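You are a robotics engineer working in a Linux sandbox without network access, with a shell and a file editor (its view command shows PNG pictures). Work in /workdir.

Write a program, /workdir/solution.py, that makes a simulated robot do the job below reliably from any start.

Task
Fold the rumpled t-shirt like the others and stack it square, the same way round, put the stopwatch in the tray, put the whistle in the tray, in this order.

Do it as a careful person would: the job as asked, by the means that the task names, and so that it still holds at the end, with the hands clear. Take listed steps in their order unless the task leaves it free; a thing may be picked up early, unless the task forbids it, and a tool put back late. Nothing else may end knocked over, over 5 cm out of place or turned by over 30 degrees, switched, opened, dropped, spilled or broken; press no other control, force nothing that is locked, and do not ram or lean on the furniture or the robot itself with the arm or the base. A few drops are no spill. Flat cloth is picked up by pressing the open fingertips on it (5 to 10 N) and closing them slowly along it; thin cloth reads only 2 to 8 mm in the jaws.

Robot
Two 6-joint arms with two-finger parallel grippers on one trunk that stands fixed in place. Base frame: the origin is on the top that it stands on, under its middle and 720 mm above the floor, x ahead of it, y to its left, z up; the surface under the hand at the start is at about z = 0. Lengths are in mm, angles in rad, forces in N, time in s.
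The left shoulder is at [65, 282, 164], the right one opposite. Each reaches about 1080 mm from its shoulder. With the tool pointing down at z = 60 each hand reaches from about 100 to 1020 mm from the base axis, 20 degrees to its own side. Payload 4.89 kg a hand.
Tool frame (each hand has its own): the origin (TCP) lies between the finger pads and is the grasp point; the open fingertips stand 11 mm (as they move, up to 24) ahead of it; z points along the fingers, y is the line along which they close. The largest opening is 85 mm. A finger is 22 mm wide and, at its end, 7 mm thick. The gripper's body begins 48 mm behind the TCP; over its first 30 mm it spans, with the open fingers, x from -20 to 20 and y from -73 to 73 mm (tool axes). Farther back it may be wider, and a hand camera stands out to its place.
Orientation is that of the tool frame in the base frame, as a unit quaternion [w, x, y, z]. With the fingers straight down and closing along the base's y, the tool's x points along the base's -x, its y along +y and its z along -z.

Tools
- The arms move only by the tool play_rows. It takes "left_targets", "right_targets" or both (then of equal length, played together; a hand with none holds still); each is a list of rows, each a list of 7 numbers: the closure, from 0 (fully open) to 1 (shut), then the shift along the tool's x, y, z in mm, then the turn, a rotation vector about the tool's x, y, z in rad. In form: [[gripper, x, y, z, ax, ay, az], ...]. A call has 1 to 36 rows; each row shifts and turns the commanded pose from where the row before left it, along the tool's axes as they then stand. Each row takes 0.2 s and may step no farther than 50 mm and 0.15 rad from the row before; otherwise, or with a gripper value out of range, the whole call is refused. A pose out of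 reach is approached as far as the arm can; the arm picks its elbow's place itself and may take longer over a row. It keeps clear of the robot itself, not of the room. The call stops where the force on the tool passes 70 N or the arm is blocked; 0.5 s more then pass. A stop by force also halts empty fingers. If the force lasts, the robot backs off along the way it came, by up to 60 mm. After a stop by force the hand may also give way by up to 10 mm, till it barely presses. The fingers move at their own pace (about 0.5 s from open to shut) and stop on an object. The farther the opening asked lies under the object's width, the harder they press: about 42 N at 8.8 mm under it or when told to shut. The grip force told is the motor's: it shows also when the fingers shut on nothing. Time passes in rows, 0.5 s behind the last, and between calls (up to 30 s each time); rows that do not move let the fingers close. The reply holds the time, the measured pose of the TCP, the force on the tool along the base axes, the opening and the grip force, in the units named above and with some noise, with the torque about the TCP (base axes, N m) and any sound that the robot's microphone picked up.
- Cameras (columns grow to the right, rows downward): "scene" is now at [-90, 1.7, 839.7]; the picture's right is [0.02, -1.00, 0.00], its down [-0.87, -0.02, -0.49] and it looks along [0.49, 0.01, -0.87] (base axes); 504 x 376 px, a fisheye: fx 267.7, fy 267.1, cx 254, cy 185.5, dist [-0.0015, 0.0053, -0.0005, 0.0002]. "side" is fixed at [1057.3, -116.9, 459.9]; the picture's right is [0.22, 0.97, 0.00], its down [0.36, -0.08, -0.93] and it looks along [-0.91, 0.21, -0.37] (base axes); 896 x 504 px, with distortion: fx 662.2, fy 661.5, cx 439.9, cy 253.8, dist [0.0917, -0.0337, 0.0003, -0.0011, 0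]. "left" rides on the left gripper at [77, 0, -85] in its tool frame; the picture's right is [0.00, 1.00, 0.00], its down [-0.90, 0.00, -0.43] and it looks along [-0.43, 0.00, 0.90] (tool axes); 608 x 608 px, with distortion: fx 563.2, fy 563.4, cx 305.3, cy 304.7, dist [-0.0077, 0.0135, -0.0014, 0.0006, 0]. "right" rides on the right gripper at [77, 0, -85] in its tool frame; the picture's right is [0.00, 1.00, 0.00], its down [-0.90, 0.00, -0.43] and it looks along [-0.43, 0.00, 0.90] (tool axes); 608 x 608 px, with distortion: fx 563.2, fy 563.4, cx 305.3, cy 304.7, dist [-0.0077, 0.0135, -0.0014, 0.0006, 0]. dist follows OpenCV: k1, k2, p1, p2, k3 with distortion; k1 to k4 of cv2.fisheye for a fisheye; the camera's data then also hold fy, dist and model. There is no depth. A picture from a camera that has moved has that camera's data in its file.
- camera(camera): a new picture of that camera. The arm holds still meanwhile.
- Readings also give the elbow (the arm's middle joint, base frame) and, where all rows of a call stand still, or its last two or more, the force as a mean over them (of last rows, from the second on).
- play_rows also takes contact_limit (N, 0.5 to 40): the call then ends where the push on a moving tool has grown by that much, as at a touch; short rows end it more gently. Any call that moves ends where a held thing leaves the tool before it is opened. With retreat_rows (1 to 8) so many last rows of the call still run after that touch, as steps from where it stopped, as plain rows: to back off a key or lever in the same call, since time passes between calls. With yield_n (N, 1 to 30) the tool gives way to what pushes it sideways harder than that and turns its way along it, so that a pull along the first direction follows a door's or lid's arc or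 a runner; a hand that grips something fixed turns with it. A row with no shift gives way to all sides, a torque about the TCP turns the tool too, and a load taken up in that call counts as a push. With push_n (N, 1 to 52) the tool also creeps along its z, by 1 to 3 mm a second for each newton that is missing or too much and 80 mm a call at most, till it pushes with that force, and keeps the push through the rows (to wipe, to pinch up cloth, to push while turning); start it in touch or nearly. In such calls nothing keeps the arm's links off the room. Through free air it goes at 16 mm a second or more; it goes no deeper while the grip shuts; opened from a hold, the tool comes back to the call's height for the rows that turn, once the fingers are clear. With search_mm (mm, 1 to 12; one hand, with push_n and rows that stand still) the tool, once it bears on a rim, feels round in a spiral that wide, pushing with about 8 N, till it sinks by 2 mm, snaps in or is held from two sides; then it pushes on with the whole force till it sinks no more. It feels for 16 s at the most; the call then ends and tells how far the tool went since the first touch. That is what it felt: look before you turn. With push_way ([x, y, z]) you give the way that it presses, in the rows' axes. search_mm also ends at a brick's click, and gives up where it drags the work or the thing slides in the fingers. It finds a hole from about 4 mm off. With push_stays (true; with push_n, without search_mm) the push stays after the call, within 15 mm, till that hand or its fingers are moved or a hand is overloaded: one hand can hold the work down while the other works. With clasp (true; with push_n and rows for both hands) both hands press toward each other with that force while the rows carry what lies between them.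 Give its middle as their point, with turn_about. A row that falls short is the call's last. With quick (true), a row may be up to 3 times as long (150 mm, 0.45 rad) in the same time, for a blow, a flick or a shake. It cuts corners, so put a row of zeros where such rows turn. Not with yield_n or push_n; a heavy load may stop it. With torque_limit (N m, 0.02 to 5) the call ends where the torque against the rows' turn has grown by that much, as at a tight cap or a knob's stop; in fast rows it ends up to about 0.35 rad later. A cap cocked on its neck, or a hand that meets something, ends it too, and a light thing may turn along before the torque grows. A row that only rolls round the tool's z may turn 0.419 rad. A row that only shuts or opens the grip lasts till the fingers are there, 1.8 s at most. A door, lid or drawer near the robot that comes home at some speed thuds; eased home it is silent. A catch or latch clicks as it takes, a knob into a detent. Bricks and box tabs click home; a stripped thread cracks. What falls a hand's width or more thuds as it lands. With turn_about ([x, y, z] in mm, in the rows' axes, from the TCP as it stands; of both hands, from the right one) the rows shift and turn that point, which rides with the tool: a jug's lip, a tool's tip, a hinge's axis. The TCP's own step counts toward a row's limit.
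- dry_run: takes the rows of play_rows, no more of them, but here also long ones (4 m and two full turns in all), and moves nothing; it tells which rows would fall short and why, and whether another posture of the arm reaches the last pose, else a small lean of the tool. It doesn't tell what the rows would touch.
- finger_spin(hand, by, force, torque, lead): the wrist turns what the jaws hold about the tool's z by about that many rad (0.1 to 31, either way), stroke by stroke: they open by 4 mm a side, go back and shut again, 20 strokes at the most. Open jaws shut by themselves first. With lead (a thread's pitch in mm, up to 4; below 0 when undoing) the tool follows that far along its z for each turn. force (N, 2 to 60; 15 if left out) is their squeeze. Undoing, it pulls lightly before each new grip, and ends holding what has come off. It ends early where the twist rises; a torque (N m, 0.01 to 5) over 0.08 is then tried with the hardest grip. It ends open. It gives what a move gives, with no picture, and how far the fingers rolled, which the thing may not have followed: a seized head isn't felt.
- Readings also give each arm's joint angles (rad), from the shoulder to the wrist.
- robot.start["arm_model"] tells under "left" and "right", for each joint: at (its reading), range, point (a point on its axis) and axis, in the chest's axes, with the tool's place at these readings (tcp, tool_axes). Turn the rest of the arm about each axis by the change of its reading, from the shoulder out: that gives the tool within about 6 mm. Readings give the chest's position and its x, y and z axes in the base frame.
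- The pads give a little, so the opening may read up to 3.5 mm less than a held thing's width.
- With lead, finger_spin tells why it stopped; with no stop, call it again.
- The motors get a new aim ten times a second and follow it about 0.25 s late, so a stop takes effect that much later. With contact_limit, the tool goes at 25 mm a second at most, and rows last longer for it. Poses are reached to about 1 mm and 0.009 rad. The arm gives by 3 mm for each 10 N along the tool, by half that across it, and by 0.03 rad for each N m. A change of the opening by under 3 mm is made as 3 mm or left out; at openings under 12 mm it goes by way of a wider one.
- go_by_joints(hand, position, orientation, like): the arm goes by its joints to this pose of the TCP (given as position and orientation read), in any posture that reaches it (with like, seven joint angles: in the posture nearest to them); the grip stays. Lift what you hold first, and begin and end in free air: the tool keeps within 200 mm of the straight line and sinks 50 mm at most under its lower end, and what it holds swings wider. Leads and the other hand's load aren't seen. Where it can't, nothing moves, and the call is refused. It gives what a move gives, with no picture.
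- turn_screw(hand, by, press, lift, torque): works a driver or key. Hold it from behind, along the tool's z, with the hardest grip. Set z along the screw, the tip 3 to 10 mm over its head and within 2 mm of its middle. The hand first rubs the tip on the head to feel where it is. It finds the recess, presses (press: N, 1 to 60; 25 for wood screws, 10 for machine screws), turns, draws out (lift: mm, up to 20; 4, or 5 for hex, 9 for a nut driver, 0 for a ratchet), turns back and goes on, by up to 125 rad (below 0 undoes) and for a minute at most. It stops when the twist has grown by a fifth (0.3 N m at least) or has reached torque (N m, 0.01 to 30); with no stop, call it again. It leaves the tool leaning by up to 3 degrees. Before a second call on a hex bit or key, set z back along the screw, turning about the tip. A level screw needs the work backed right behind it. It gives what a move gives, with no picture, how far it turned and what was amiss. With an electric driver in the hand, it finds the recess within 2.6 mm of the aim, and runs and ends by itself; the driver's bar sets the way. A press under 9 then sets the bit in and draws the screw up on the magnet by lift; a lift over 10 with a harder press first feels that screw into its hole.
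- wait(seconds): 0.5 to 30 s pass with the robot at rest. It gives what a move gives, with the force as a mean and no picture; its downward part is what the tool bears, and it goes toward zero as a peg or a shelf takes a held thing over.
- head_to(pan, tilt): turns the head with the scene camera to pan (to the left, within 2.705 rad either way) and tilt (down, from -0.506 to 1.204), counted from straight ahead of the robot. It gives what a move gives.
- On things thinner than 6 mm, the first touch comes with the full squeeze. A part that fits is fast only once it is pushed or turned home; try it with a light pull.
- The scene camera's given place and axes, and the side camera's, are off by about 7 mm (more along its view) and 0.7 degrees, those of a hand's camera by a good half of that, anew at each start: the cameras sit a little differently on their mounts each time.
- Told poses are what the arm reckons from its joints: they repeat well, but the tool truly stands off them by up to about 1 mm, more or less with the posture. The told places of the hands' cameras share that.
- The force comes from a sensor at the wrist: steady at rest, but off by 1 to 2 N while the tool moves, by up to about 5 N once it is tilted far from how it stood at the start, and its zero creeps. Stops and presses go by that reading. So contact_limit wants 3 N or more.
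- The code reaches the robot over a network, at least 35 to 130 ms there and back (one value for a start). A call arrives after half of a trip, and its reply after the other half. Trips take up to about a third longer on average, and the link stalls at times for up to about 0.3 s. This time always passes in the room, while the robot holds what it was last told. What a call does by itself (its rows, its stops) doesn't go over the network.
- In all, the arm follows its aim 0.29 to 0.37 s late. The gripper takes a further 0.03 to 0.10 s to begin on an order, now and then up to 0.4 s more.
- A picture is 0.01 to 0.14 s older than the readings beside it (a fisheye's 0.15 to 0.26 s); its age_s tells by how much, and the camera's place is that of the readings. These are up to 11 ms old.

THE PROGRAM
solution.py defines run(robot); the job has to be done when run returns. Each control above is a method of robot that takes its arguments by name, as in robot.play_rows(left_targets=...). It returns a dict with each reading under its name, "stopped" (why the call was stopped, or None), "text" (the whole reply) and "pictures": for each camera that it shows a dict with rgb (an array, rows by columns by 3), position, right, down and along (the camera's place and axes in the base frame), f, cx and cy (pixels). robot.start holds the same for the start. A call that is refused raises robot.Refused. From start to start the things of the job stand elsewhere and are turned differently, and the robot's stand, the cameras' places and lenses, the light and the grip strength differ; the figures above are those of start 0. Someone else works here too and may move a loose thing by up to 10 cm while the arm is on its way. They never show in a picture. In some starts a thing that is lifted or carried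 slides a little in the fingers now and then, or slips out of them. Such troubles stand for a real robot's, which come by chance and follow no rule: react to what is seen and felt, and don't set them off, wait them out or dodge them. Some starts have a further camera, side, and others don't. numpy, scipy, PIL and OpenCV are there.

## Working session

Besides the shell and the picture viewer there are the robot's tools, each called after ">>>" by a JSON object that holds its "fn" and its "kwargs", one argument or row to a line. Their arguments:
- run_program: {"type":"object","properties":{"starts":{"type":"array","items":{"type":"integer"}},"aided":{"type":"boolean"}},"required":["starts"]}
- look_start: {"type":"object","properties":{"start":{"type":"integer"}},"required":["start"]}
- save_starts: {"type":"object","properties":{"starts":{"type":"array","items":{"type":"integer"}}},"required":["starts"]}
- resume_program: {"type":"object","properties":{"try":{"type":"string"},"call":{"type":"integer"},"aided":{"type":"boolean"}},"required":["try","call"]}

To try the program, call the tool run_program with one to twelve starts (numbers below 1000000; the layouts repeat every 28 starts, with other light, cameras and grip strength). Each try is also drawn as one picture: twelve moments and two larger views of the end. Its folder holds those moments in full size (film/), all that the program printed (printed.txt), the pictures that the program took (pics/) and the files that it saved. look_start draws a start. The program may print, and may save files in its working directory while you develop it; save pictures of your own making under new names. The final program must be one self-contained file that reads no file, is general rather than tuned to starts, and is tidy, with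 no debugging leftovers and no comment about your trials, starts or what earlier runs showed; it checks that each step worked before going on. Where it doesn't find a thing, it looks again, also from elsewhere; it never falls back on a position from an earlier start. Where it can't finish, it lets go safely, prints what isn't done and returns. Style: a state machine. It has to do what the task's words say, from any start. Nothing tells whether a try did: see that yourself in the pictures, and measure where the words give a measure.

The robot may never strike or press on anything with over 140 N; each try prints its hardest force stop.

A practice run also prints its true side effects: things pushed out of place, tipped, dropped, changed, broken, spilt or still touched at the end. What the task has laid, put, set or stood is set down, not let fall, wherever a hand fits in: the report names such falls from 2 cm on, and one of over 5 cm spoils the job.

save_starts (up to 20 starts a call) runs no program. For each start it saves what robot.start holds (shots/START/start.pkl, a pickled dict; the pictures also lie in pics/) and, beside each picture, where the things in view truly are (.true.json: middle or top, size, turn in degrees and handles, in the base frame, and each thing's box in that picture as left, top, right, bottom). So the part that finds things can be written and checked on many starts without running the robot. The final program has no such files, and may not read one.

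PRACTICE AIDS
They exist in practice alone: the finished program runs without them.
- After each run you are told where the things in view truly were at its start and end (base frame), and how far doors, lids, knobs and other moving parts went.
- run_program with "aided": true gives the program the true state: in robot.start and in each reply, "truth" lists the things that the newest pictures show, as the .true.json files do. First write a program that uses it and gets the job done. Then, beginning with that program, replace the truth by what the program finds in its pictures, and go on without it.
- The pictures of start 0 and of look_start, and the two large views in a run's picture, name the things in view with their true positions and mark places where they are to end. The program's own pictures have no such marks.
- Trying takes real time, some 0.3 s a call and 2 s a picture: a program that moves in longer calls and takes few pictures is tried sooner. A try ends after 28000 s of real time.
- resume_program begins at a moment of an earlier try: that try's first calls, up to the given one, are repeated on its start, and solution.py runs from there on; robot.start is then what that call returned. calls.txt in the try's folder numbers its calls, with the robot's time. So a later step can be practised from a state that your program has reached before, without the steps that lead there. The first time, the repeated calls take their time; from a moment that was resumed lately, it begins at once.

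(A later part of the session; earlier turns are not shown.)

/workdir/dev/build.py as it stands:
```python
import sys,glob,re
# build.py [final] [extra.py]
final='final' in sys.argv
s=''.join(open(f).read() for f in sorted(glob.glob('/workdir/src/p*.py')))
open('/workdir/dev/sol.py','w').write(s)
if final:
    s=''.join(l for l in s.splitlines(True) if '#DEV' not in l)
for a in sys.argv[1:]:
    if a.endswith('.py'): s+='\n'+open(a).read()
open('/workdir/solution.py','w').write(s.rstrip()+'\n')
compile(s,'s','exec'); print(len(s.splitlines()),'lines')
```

View /workdir/v/b.png

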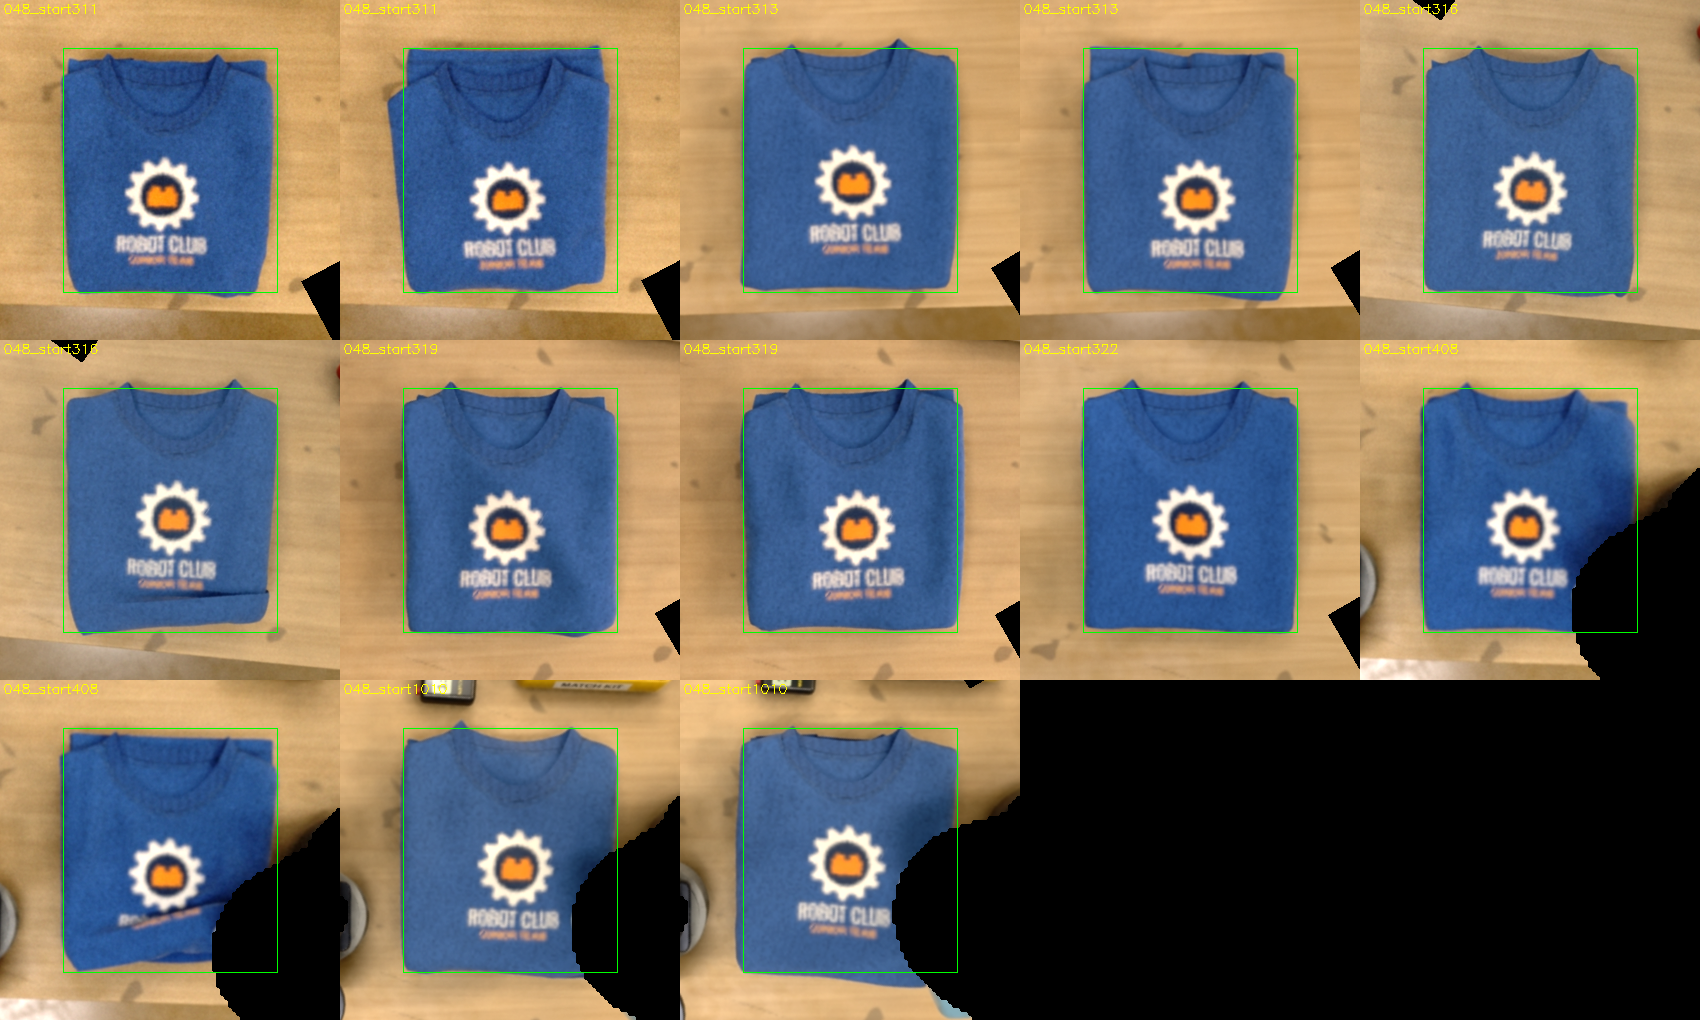

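View /workdir/v/a.png

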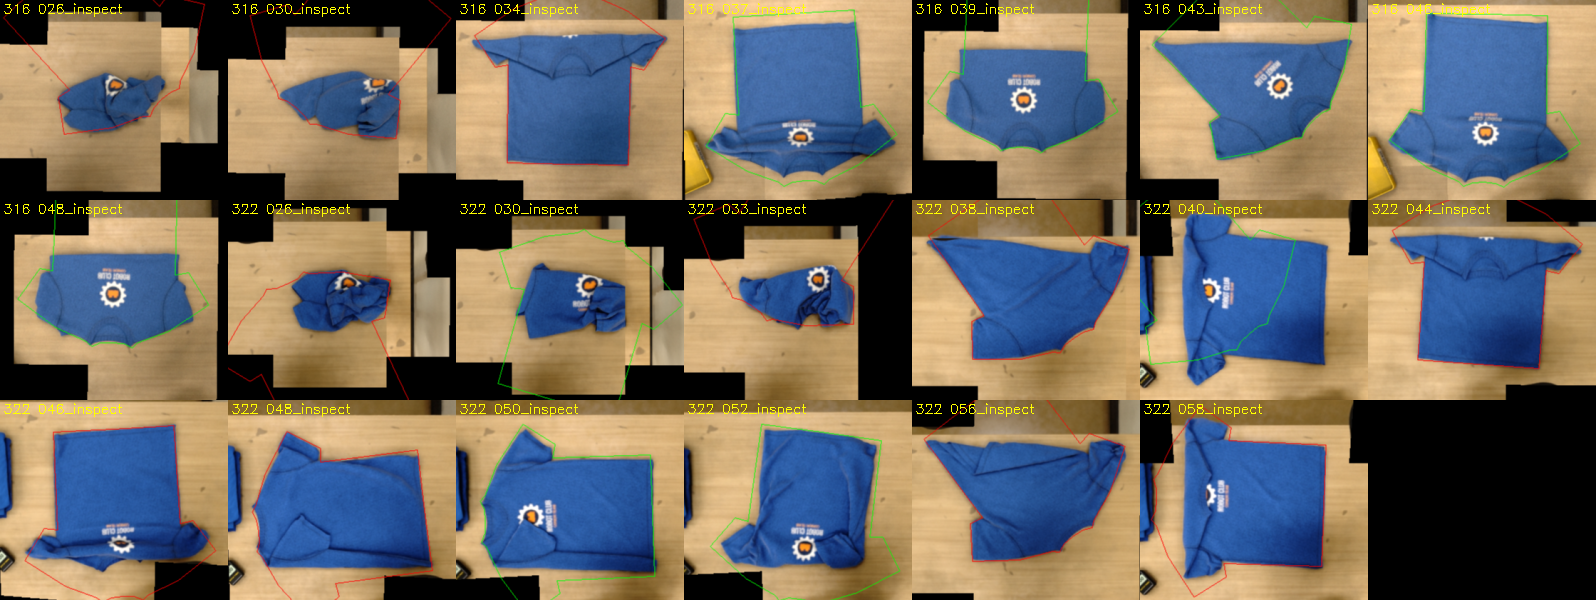

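```bash
cd /workdir && ls && ls src dev && wc -l src/* && python3 dev/build.py final && wc solution.py
```

```text
dev
pics
runs
shots
solution.py
src
src_012
src_017
src_024
src_026
src_033
src_037
src_045
start0
v
dev:
base.py
brush.py
build.py
cal.py
dbg1.py
dump.py
e1.py
e2.py
e20.py
e3.py
e4.py
e5.py
e6.py
e7.py
e8.py
e9.py
ed.py
ex.py
fake.py
force.py
hv.py
insp.py
items.py
items2.py
judge.py
kin.py
last.py
lay.py
lib.py
m.py
mont.py
off.py
pat.py
pin.py
pm.py
r.sh
redo.py
refit.py
rev.py
s1.py
s2.py
s2.sh
seq.py
shirt.py
show.py
side.py
sol.py
sp.py
sp2.py
st.py
sub.py
sum.sh
sv.sh
t.py
t1.py
turn.py
v.py
vt.py
wide.py
wide2.py

src:
p0_head.py
p1_kin.py
p2_arms.py
p3_vision.py
p4_shirt.py
p5_skills.py
p6_job.py
p9_dev.py
   68 src/p0_head.py
  238 src/p1_kin.py
  194 src/p2_arms.py
  303 src/p3_vision.py
  185 src/p4_shirt.py
  353 src/p5_skills.py
  448 src/p6_job.py
   20 src/p9_dev.py
 1809 total
1733 lines
 1733 11080 90945 solution.py
```

```bash
cd /workdir && sed -n 1,480p solution.py
```

```text
"""Folds the rumpled t-shirt onto its pile, then puts the stopwatch and the whistle in the tray.

Lengths are in mm and headings in degrees, in the base frame. A pose is (position, rotation matrix).
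"""
import contextlib
import itertools
import math
from collections import Counter, namedtuple

import cv2
import numpy as np
from scipy.spatial import cKDTree
from scipy.spatial.transform import Rotation


class Setback(Exception):
    """A step didn't go as planned."""


class Cramped(Setback):
    """The arms didn't get to where they were sent."""


class NoWay(Cramped):
    """The arms didn't set out, for lack of a free way."""


def unit(angle):
    return np.array([math.cos(math.radians(angle)), math.sin(math.radians(angle))])


def heading(vector):
    return math.degrees(math.atan2(vector[1], vector[0]))


def wrap(angle, period=360):
    return (angle + period / 2) % period - period / 2


def norm(vectors):
    return np.linalg.norm(vectors, axis=-1)


def dot(a, b):
    return (a * b).sum(-1)


def at_height(points, z):
    points = np.asarray(points, float)[..., :2]
    return np.concatenate([points, np.full(points.shape[:-1] + (1,), float(z))], -1)


def rectangle(centre, angle, length, width):
    """Corners and edge middles of a rectangle whose length lies along the heading `angle`."""
    steps = np.array([(1, 1), (0, 1), (-1, 1), (-1, 0), (-1, -1), (0, -1), (1, -1), (1, 0)])
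    return np.asarray(centre) + steps @ np.array([unit(angle) * length / 2, unit(angle + 90) * width / 2])


def turn_between(a, b):
    return Rotation.from_matrix(a.T @ b).as_rotvec()


# ---------------------------------------------------------------- the arms' geometry

HANDS = ("left", "right")
OTHER = {"left": "right", "right": "left"}
MIRROR = {"left": np.array([1.0, -1.0, 1.0]), "right": np.ones(3)}
UP = np.array([0.0, 0.0, 1.0])
SHOULDER = np.array([60.0, -420.0, 164.0])
UPPER_ARM, FOREARM, SIDE_STEP, WRIST, TOOL = 425.0, 392.0, 134.0, 100.0, 242.0
JOINT_RANGE = np.array([[-2.96, 2.96], [-1.65, 1.95], [0.03, 2.86], [-1.15, 4.76], [0.25, 2.9], [-3.05, 3.05]])
LINKS = np.array([[9, 0], [0, 1], [1, 2], [2, 3], [3, 4], [4, 5], [5, 6], [6, 7], [8, 8], [10, 11]])
LINK_RADII = np.array([70.0, 65, 55, 62, 45, 48, 48, 48, 25, 25])
MAST = np.array([[[0.0, 0, 0], [-90, 0, 840]], [[0, 0, 40], [60, 0, 90]]])
MAST_RADII = np.array([40.0, 20.0])
CAMERA_PLACE = np.array([77.0, 0.0, -85.0])
CAMERA_AXES = np.array([[0, 1, 0], [-0.9026, 0, -0.4305], [-0.4305, 0, 0.9026]])
WIDE, FENCE_HEIGHT = 85.0, 290.0


def swing_axes(swing):
    zero = np.zeros_like(swing)
    return np.stack([np.cos(swing), np.sin(swing), zero], -1), np.stack([-np.sin(swing), np.cos(swing), zero], -1)


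def pose_of_joints(hand, joints):
    swing, lift, elbow, bend, side, roll = joints
    out, across = swing_axes(swing)
    pitch = bend - lift - elbow
    wrist = math.cos(pitch) * out + math.sin(pitch) * UP
    z = math.cos(side) * across + math.sin(side) * (math.sin(pitch) * out - math.cos(pitch) * UP)
    x = -math.cos(roll) * wrist - math.sin(roll) * np.cross(z, wrist)
    place = SHOULDER + SIDE_STEP * across + WRIST * wrist + TOOL * z
    for length, angle in ((UPPER_ARM, lift), (FOREARM, lift + elbow)):
        place = place + length * (math.sin(angle) * out + math.cos(angle) * UP)
    x, z = x * MIRROR[hand], z * MIRROR[hand]
    return place * MIRROR[hand], np.stack([x, np.cross(z, x), z], 1)


def resting_pose(hand, swing, roll):
    return pose_of_joints(hand, (swing, -0.05, 1.85, 1.8, math.pi / 2, roll))


def distances(first, second, samples=7):
    """Distances between the segments (..., n, 2, 3) and the segments (..., m, 2, 3), as (..., n, m)."""
    start = second[..., None, :, 0, :]
    along = second[..., None, :, 1, :] - start
    squared = dot(along, along) + 1e-6
    nearest = np.inf
    for t in np.linspace(0, 1, samples):
        offset = ((1 - t) * first[..., 0, :] + t * first[..., 1, :])[..., None, :] - start
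        offset = offset - np.clip(dot(offset, along) / squared, 0, 1)[..., None] * along
        nearest = np.minimum(nearest, dot(offset, offset))
    return np.sqrt(nearest)


class Postures:
    """One arm at many tool poses: its joints, its links, and the mm that it has to spare at each."""

    fence = math.inf  # Beyond this x, the things of another table may stand up to the fence's height.
    wall = (1, math.inf)  # To this side and so far out, a wall may stand.

    def __init__(self, hand, places, frames):
        self.places, self.frames = np.reshape(places, (-1, 3)), np.reshape(frames, (-1, 3, 3))
        place, x, z = (v * MIRROR[hand] for v in (self.places, self.frames[..., 0], self.frames[..., 2]))
        flange = place - TOOL * z
        offset = flange - SHOULDER
        radius = norm(offset[:, :2])
        swing = np.arctan2(offset[:, 1], offset[:, 0]) - np.arcsin(SIDE_STEP / np.maximum(radius, SIDE_STEP))
        out, across = swing_axes(swing)
        pitch = np.arctan2(dot(z, out), -z[:, 2])
        wrist = np.cos(pitch)[:, None] * out + np.sin(pitch)[:, None] * UP
        knuckle = flange - WRIST * wrist
        far, high = dot(knuckle - SHOULDER, out), knuckle[:, 2] - SHOULDER[2]
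        cosine = np.clip((far**2 + high**2 - UPPER_ARM**2 - FOREARM**2) / (2 * UPPER_ARM * FOREARM), -1, 1)
        bend = np.arccos(cosine)
        lift = np.arctan2(far, high) - np.arctan2(FOREARM * np.sin(bend), UPPER_ARM + FOREARM * cosine)
        roll = np.arctan2(dot(np.cross(-wrist, x), z), -dot(wrist, x))
        side = np.arccos(np.clip(dot(z, across), -1, 1))
        self.joints = np.stack([swing, lift, bend, pitch + lift + bend, side, roll], -1)
        elbow = SHOULDER + UPPER_ARM * (np.sin(lift)[:, None] * out + np.cos(lift)[:, None] * UP)
        shoulder, jaw = np.broadcast_to(SHOULDER, place.shape), 45 * np.cross(z, x)
        points = np.stack([shoulder, shoulder + 138 * across, elbow + 138 * across, elbow + 7 * across,
                           knuckle - 127 * across, knuckle, flange, place - 60 * z, place + 77 * x - 95 * z,
                           shoulder * [1, 1, 0], place - 10 * z + jaw, place - 10 * z - jaw], 1) * MIRROR[hand]
        self.links = points[:, LINKS]
        slack = np.minimum(self.joints - JOINT_RANGE[:, 0], JOINT_RANGE[:, 1] - self.joints).min(1)
        mast = distances(self.links[:, :9], MAST) - LINK_RADII[:9, None] - MAST_RADII
        own = distances(self.links[:, 5:9], self.links[:, :3], 4) - LINK_RADII[5:9, None] - LINK_RADII[:3]
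        outer = np.concatenate([points[:, 4:9], place[:, None]], 1)
        beyond = np.maximum(self.fence - outer[..., 0], outer[..., 2] - FENCE_HEIGHT).min(1) - 45
        beside = self.wall[1] - (self.wall[0] * self.links[:, 2:, :, 1] + LINK_RADII[2:, None]).max((1, 2))
        reach = UPPER_ARM + FOREARM - 8 - np.hypot(far, np.maximum(high, 190))
        self.spare = np.min([400 * slack - 20, radius - 160, reach, mast.min((1, 2)), own.min((1, 2)) - 45,
                             points[:, 8, 2] - 35, beyond, beside], 0)

    def gaps(self, other, mine=slice(None), theirs=slice(None)):
        """The mm to spare between the two arms, for each pair of their postures."""
        apart = distances(self.links[mine, None, 2:], other.links[None, theirs, 1:])
        return (apart - LINK_RADII[2:, None] - LINK_RADII[1:]).min((2, 3)) - 42


def postures_at(hand, poses):
    return Postures(hand, [pose[0] for pose in poses], [pose[1] for pose in poses])


def crossing(hand, places):
    """The cost of reaching over to the other arm's side."""
    return np.maximum(0, places[..., 1] * MIRROR[hand][1]) / 120


def finger_frames(ahead, lean, pitch, flipped):
    """Fingers down and closing along `ahead`; their tips pitch toward `ahead` and lean to its left."""
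    ahead, lean, pitch = np.broadcast_arrays(ahead, lean, pitch)
    tilt = Rotation.from_euler("ZYX", np.stack([ahead, -pitch, lean], -1), degrees=True)
    return (tilt * Rotation.from_euler("ZY", [90 + 180 * flipped, 180], degrees=True)).as_matrix()


def tool_place(tips, frames, gap):
    """Where the TCP is when the fingertips stand around `tips`, with their lowest edge at its height."""
    reach = math.sqrt(57.15**2 - (gap / 2 - 6)**2) - 32.8
    raised = 9 * np.abs(frames[..., 2, 0]) + (gap / 2 + 7) * np.abs(frames[..., 2, 1])
    return tips + raised[..., None] * UP - reach * frames[..., 2]


# A station on a way: the fingertips of one or two hands, the heading that they close along,
# the pitch that they should have, and how much that pitch matters.
Station = namedtuple("Station", "tips ahead pitch weight", defaults=(0.0, 1.0))
Way = namedtuple("Way", "grips poses spare cost")
UPRIGHT = 300.0
LEANS, PITCHES = (grid.ravel() for grid in np.meshgrid([-39.0, -26, -13, 0, 13, 26, 39], np.arange(-45.0, 46, 15)))
TILT_CHANGE = ((LEANS[:, None] - LEANS)**2 + (PITCHES[:, None] - PITCHES)**2 / 2) / 900


def crowding(spare):
    return np.maximum(0, 20 - spare) / 8 + np.maximum(0, 2 - spare)


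def brushing(postures, tips):
    """The cost of the arm's shoulder coming near the cloth that hangs from these fingertips."""
    sheet = at_height([[tips[0], tips[-1]]], SHOULDER[2])
    room = distances(postures.links[:, 1], sheet)[:, 0] - LINK_RADII[1]
    return np.maximum(0, 55 - room) / 10 * (tips[0][2] > 100)


def plan_way(stations, rolls, holding):
    """Picks hands, sides for their cameras and tilts so that the arms have room at all stations.

    `rolls` are the wrists' present angles; `holding` maps a fingertip point's index to a grip
    (hand, flipped) that is given already.
    """
    count = len(stations[0].tips)
    choices = [tuple(zip(hands, flips)) for hands in itertools.permutations(HANDS, count)
               for flips in itertools.product((0, 1), repeat=count)]
    choices = [choice for choice in choices if all(choice[i][:len(grip)] == grip for i, grip in holding.items())]
    tracks = {}
    for index, (hand, flipped) in {entry for choice in choices for entry in enumerate(choice)}:
        track = []
        for station in stations:
            frames = finger_frames(np.broadcast_to(station.ahead, count)[index], LEANS, PITCHES, flipped)
            postures = Postures(hand, tool_place(np.array(station.tips[index]), frames, 0), frames)
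            cost = (LEANS / 30)**2 + station.weight * ((PITCHES - station.pitch) / 30)**2 + crowding(postures.spare)
            cost += (count == 2) * brushing(postures, station.tips)
            if not track:
                cost += 0.3 * np.abs(postures.joints[:, 5] - rolls[hand])
                cost += (count == 1) * crossing(hand, postures.places)
            kept = np.argsort(cost)[:24]
            track.append((postures, kept, cost[kept]))
        tracks[index, (hand, flipped)] = track
    return min((best_tilts(choice, [tracks[entry] for entry in enumerate(choice)]) for choice in choices),
               key=lambda way: way.cost)


def best_tilts(grips, tracks):
    """The cheapest run of tilts along the stations, by dynamic programming."""
    def change(track, k):
        (before, kept_before, _), (after, kept, _) = track[k - 1], track[k]
        jump = np.abs(before.joints[kept_before, None, 5] - after.joints[kept, 5]) > 2.6
        return TILT_CHANGE[np.ix_(kept_before, kept)] + 500 * jump

    paired, idle = len(tracks) == 2, OTHER[grips[0][0]]
    aside = postures_at(idle, [resting_pose(idle, swing, 0) for swing in (0.05, -0.7)])
    totals, gaps = [], []
    for k, station in enumerate(zip(*tracks)):
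        (first, kept, cost), (second, other_kept, other_cost) = station[0], station[-1]
        gaps.append(first.gaps(second, kept, other_kept) if paired else first.gaps(aside, kept).max(1, keepdims=True))
        total = cost[:, None] + crowding(gaps[-1]) + (other_cost if paired else 0)
        if totals:
            reached = (totals[-1][:, None] + change(tracks[0], k)[..., None]).min(0)
            total = total + ((reached[..., None] + change(tracks[1], k)).min(1) if paired else reached)
        totals.append(total)
    poses, spare, onward = [], 200.0, 0
    for k in reversed(range(len(totals))):
        picks = np.unravel_index(np.argmin(totals[k] + onward), totals[k].shape)
        poses.insert(0, {})
        for (hand, _), track, pick in zip(grips, tracks, picks):
            postures, kept, _ = track[k]
            poses[0][hand] = postures.places[kept[pick]], postures.frames[kept[pick]]
            spare = min(spare, postures.spare[kept[pick]], gaps[k][picks])
        if k:
            onward = change(tracks[0], k)[:, picks[0], None] + (change(tracks[1], k)[:, picks[1]] if paired else 0)
    cost = totals[-1].min()
    return Way(grips, poses, spare if cost < 400 else -200.0, cost)


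def in_hand_picture(x, y):
    """Whether these directions (over the distance along the view) are in a hand's picture, beside its open fingers."""
    return (np.abs(x) < 0.52) & (np.abs(y) < 0.52) & ((np.abs(x) < 0.33) | (y < 0.14))


def plan_view(hand, points, present, other, taken):
    """A pose from which the hand's camera sees all the points, near and from above, and its cost.

    It leaves room for the `other` arm in one of its postures, and keeps away from the camera places `taken` before.
    """
    centre = (points.min(0) + points.max(0)) / 2
    nearest = max(230.0, 1.7 * norm(points - centre).max())
    slants = [(0, 0)] + list(itertools.product(range(0, 360, 60), (12, 25, 40)))
    angles = np.array([(way, 180 - slant, roll) for way, slant in slants for roll in range(0, 360, 30)])
    ranges = np.repeat(nearest * np.array([1.0, 1.15, 1.35]), len(angles))
    angles = np.tile(angles, (3, 1))
    cameras = Rotation.from_euler("ZYZ", angles, degrees=True).as_matrix()
    eyes = centre - ranges[:, None] * cameras[..., 2]
    frames = cameras @ CAMERA_AXES
    postures = Postures(hand, eyes - frames @ CAMERA_PLACE, frames)
    local = (points - eyes[:, None]) @ cameras
    rays = np.stack(np.broadcast_arrays(eyes[:, None], points), 2)
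    hidden = (distances(postures.links[:, :5], rays) < LINK_RADII[:5, None] + 10).any(1)
    missed = hidden | ~in_hand_picture(local[..., 0] / local[..., 2], local[..., 1] / local[..., 2])
    travel = np.abs(postures.joints - present.joints).max(1)
    cost = 25 * missed.mean(1) + ((180 - angles[:, 1]) / 16)**2 + 2 * ranges / nearest + 0.8 * travel
    cost += crowding(postures.spare - 10) + np.maximum(0, 125 - postures.places[:, 2]) + crossing(hand, postures.places)
    for eye in taken:
        cost += 12 * (norm(eyes - eye) < 0.3 * nearest)
    kept = np.argsort(cost)[:1500 // len(other.places)]
    cost[kept] += crowding(postures.gaps(other, kept).max(1) - 10)
    best = kept[np.argmin(cost[kept])]
    return (postures.places[best], Rotation.from_matrix(frames[best]).as_matrix()), cost[best]


# ---------------------------------------------------------------- moving the arms

ROW_SHIFT, ROW_TURN, ROWS_A_CALL = 48.0, 0.145, 36
TRAVEL_HEIGHT = 135.0


def blend(start, end, share):
    """The aim (place, frame, gap) that lies this share of the way between two aims."""
    turn = Rotation.from_rotvec(turn_between(start[1], end[1]) * share).as_matrix()
    return start[0] + (end[0] - start[0]) * share, start[1] @ turn, start[2] + (end[2] - start[2]) * share


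def rows_needed(start, end, speed=ROW_SHIFT):
    return max(norm(end[0] - start[0]) / speed, norm(turn_between(start[1], end[1])) / ROW_TURN)


class Arms:
    """Turns poses in the base frame into rows, and keeps the newest readings."""

    def __init__(self, robot):
        self.robot = robot
        self.reading = robot.start
        self.aim = {hand: (*self.pose(hand), min(WIDE, self.opening(hand))) for hand in HANDS}

    def pose(self, hand):
        w, x, y, z = self.reading[hand + "_orientation"]
        return np.array(self.reading[hand + "_position"], float), Rotation.from_quat([x, y, z, w]).as_matrix()

    def posture(self, hand):
        return Postures(hand, *self.pose(hand))

    def opening(self, hand):
        return self.reading[hand + "_opening"]

    def force(self, hand):
        return np.array(self.reading[hand + "_contact_force"], float)

    def rolls(self):
        return {hand: self.posture(hand).joints[0, 5] for hand in HANDS}

    def play(self, steps, **options):
        """Plays one row for each step {hand: aim}. Tells whether a touch that was asked for ended them."""
        for first in range(0, len(steps), ROWS_A_CALL):
            rows = {hand: [] for hand in steps[0]}
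            for step in steps[first:first + ROWS_A_CALL]:
                for hand, (place, frame, gap) in step.items():
                    here, axes, _ = self.aim[hand]
                    row = [np.clip(1 - gap / WIDE, 0, 1), *(place - here) @ axes, *turn_between(axes, frame)]
                    rows[hand].append([float(value) for value in row])
                    self.aim[hand] = place, frame, gap
            try:
                self.reading = self.robot.play_rows(**{hand + "_targets": rows[hand] for hand in rows}, **options)
                trouble = self.reading["stopped"]
            except self.robot.Refused as refusal:
                trouble = f"refused: {refusal}"
            if not trouble and max(norm(self.aim[hand][0] - self.pose(hand)[0]) for hand in rows) > 15:
                trouble = "an arm fell short"
            if trouble:
                self.aim.update({hand: (*self.pose(hand), self.aim[hand][2]) for hand in rows})
                if "contact_limit" in options and "left the tool" not in trouble:
                    return True
                raise Setback(trouble) if "left the tool" in trouble else Cramped(trouble)
        return False

    def trace(self, legs, speed=ROW_SHIFT, rounded=False):
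        """Steps along the legs {hand: (place, frame[, gap])}; if `rounded`, at an even pace through their ends."""
        corners = [{hand: self.aim[hand] for hand in HANDS if any(hand in leg for leg in legs)}]
        times = [0.0]
        for leg in legs:
            last = corners[-1]
            corners.append({hand: (*leg.get(hand, aim), aim[2])[:3] for hand, aim in last.items()})
            rows = max(1e-3, *(rows_needed(last[hand], corners[-1][hand], speed) for hand in last))
            times.append(times[-1] + (rows if rounded else math.ceil(rows)))
        steps = []
        for moment in np.linspace(0, times[-1], math.ceil(times[-1]) + 1)[1:]:
            k = min(np.searchsorted(times, moment - 1e-9), len(legs))
            share = (moment - times[k - 1]) / (times[k] - times[k - 1])
            steps.append({hand: blend(corners[k - 1][hand], corners[k][hand], share) for hand in corners[0]})
        return steps

    def move(self, *legs, speed=ROW_SHIFT, **options):
        return self.play(self.trace(legs, speed), **options)

    def carry(self, legs, speed=42.0, sway=5):
        """Moves hanging cloth: the pace changes over `sway` rows, one swing of it, so that it hangs still."""
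        steps = self.trace(legs, speed, rounded=True)
        padded = [{hand: self.aim[hand] for hand in steps[0]}] * (sway - 1) + steps + steps[-1:] * (sway - 1)
        eased = [{} for _ in range(len(steps) + sway - 1)]
        for (k, step), hand in itertools.product(enumerate(eased), steps[0]):
            places, frames, gaps = zip(*(near[hand] for near in padded[k:k + sway]))
            step[hand] = np.mean(places, 0), Rotation.from_matrix(np.array(frames)).mean().as_matrix(), gaps[-1]
        self.play(eased)

    def shifted(self, hands, shift=(0, 0, 0), gap=None):
        """A leg that shifts these hands from their aims, and sets their gap if one is given."""
        return {hand: (self.aim[hand][0] + shift, self.aim[hand][1], self.aim[hand][2] if gap is None else gap)
                for hand in hands}

    def courses(self, hand, goal):
        """Runs of aims, one for each row, that take a hand to a goal: the direct one first, then ever wider detours."""
        start, rest = self.aim[hand], self.resting_aims(hand)[-1]
        leaving, arriving = swung_out(hand, start), swung_out(hand, goal)
        for between in ([], [leaving, arriving], [rest], [leaving, rest, arriving]):
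            stops = [start, *between, goal]
            legs = [{hand: (*aim[:2], goal[2])} for ends in zip(stops, stops[1:]) for aim in arc(hand, *ends)]
            yield [start] + [step[hand] for step in self.trace(legs, rounded=True)]

    def travel(self, goals, alone=False):
        """Takes hands through free air to their goals {hand: aim}. Unless they go `alone`, the other may make way."""
        choices = [list(self.courses(hand, goals.get(hand, self.aim[hand]))) if hand in goals or not alone
                   else [[self.aim[hand]]] for hand in HANDS]
        routes = []
        for courses in sorted(itertools.product(*choices), key=lambda both: sum(map(len, both))):
            routes.append(interleave(*courses))
            if routes[-1][1] > -3:
                break
        steps, spare = max(routes, key=lambda route: route[1])
        if spare < -35:
            raise NoWay("no free way for the arms")
        self.play(steps)

    def resting_aims(self, hand):
        """Aims for an idle hand, ever farther out to its side as long as there is room."""
        roll = np.clip(self.rolls()[hand], -2.2, 2.2)
        aims = [(*resting_pose(hand, swing, roll), self.aim[hand][2]) for swing in (0.55, 0.3, 0.05, -0.2, -0.45, -0.7)]
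        farthest = np.flatnonzero(postures_at(hand, aims).spare > 10).max(initial=2)
        return [aims[min(k, farthest)] for k in range(len(aims))]

    def idle_aims(self, hand):
        """Aims where a hand may wait: where it is, at rest, or drawn up high."""
        roll = np.clip(self.rolls()[hand], -2.2, 2.2)
        high = [(*pose_of_joints(hand, (swing, -0.35, 1.5, 1.15, math.pi / 2, roll)), self.aim[hand][2])
                for swing in (0.3, 0.7)]
        return [self.aim[hand]] + self.resting_aims(hand) + high

    def rest(self, step):
        self.travel({hand: self.resting_aims(hand)[step] for hand in HANDS})

    def out_of_the_way(self, hand, poses, points=None):
        """An aim for this hand that is clear of the other at its poses, and of that one's view of the points."""
        aims = self.idle_aims(hand)
        idle = postures_at(hand, aims)
        spare = idle.gaps(postures_at(OTHER[hand], poses)).min(1)
        if points is not None:
            rays = np.stack(np.broadcast_arrays(poses[0][0] + poses[0][1] @ CAMERA_PLACE, points), 1)
            spare = np.minimum(spare, (distances(idle.links[:, 3:], rays) - LINK_RADII[3:, None]).min((1, 2)) - 40)
        return aims[np.argmax(np.minimum(spare, 25))]

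    def send(self, hand, aim, later=(), points=None):
        """Takes one hand to an aim, with the other out of its way there and at its later poses."""
        self.travel({hand: aim, OTHER[hand]: self.out_of_the_way(OTHER[hand], [aim, *later], points)})


def interleave(left, right):
    """Steps that take both arms along their courses, each waiting where the other must pass, and the mm to spare."""
    first, second = (postures_at(hand, aims) for hand, aims in zip(HANDS, (left, right)))
    apart = np.minimum(first.gaps(second), second.gaps(first).T)
    spare = np.minimum(apart - 15, np.minimum.outer(first.spare, second.spare) + 10)
    totals = np.pad(1 + crowding(spare), (1, 0), constant_values=np.inf)
    totals[0, 0] = 0
    for i, j in np.ndindex(spare.shape):
        totals[i + 1, j + 1] += min(totals[i, j], totals[i, j + 1], totals[i + 1, j])
    path = [(len(left) - 1, len(right) - 1)]
    while path[0] != (0, 0):
        i, j = path[0]
        path.insert(0, min([(i - 1, j - 1), (i - 1, j), (i, j - 1)], key=lambda cell: totals[cell[0] + 1, cell[1] + 1]))
    least = min(spare[cell] for cell in path) - min(0, spare[0, 0], spare[-1, -1])
    return [{"left": left[i], "right": right[j]} for i, j in path[1:]], least


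def swung_out(hand, aim):
    joints = postures_at(hand, [aim]).joints[0]
    joints[0] -= np.clip(joints[0] + 0.35, 0, 0.45)
    place, frame = pose_of_joints(hand, joints)
    return at_height(place, max(place[2], TRAVEL_HEIGHT)), frame, aim[2]


def arc(hand, start, end, count=16):
    """Aims from one aim to another with the joints turning evenly, lifted to the travel height on the way."""
    first, last = (Postures(hand, aim[0], aim[1]).joints[0] for aim in (start, end))
```

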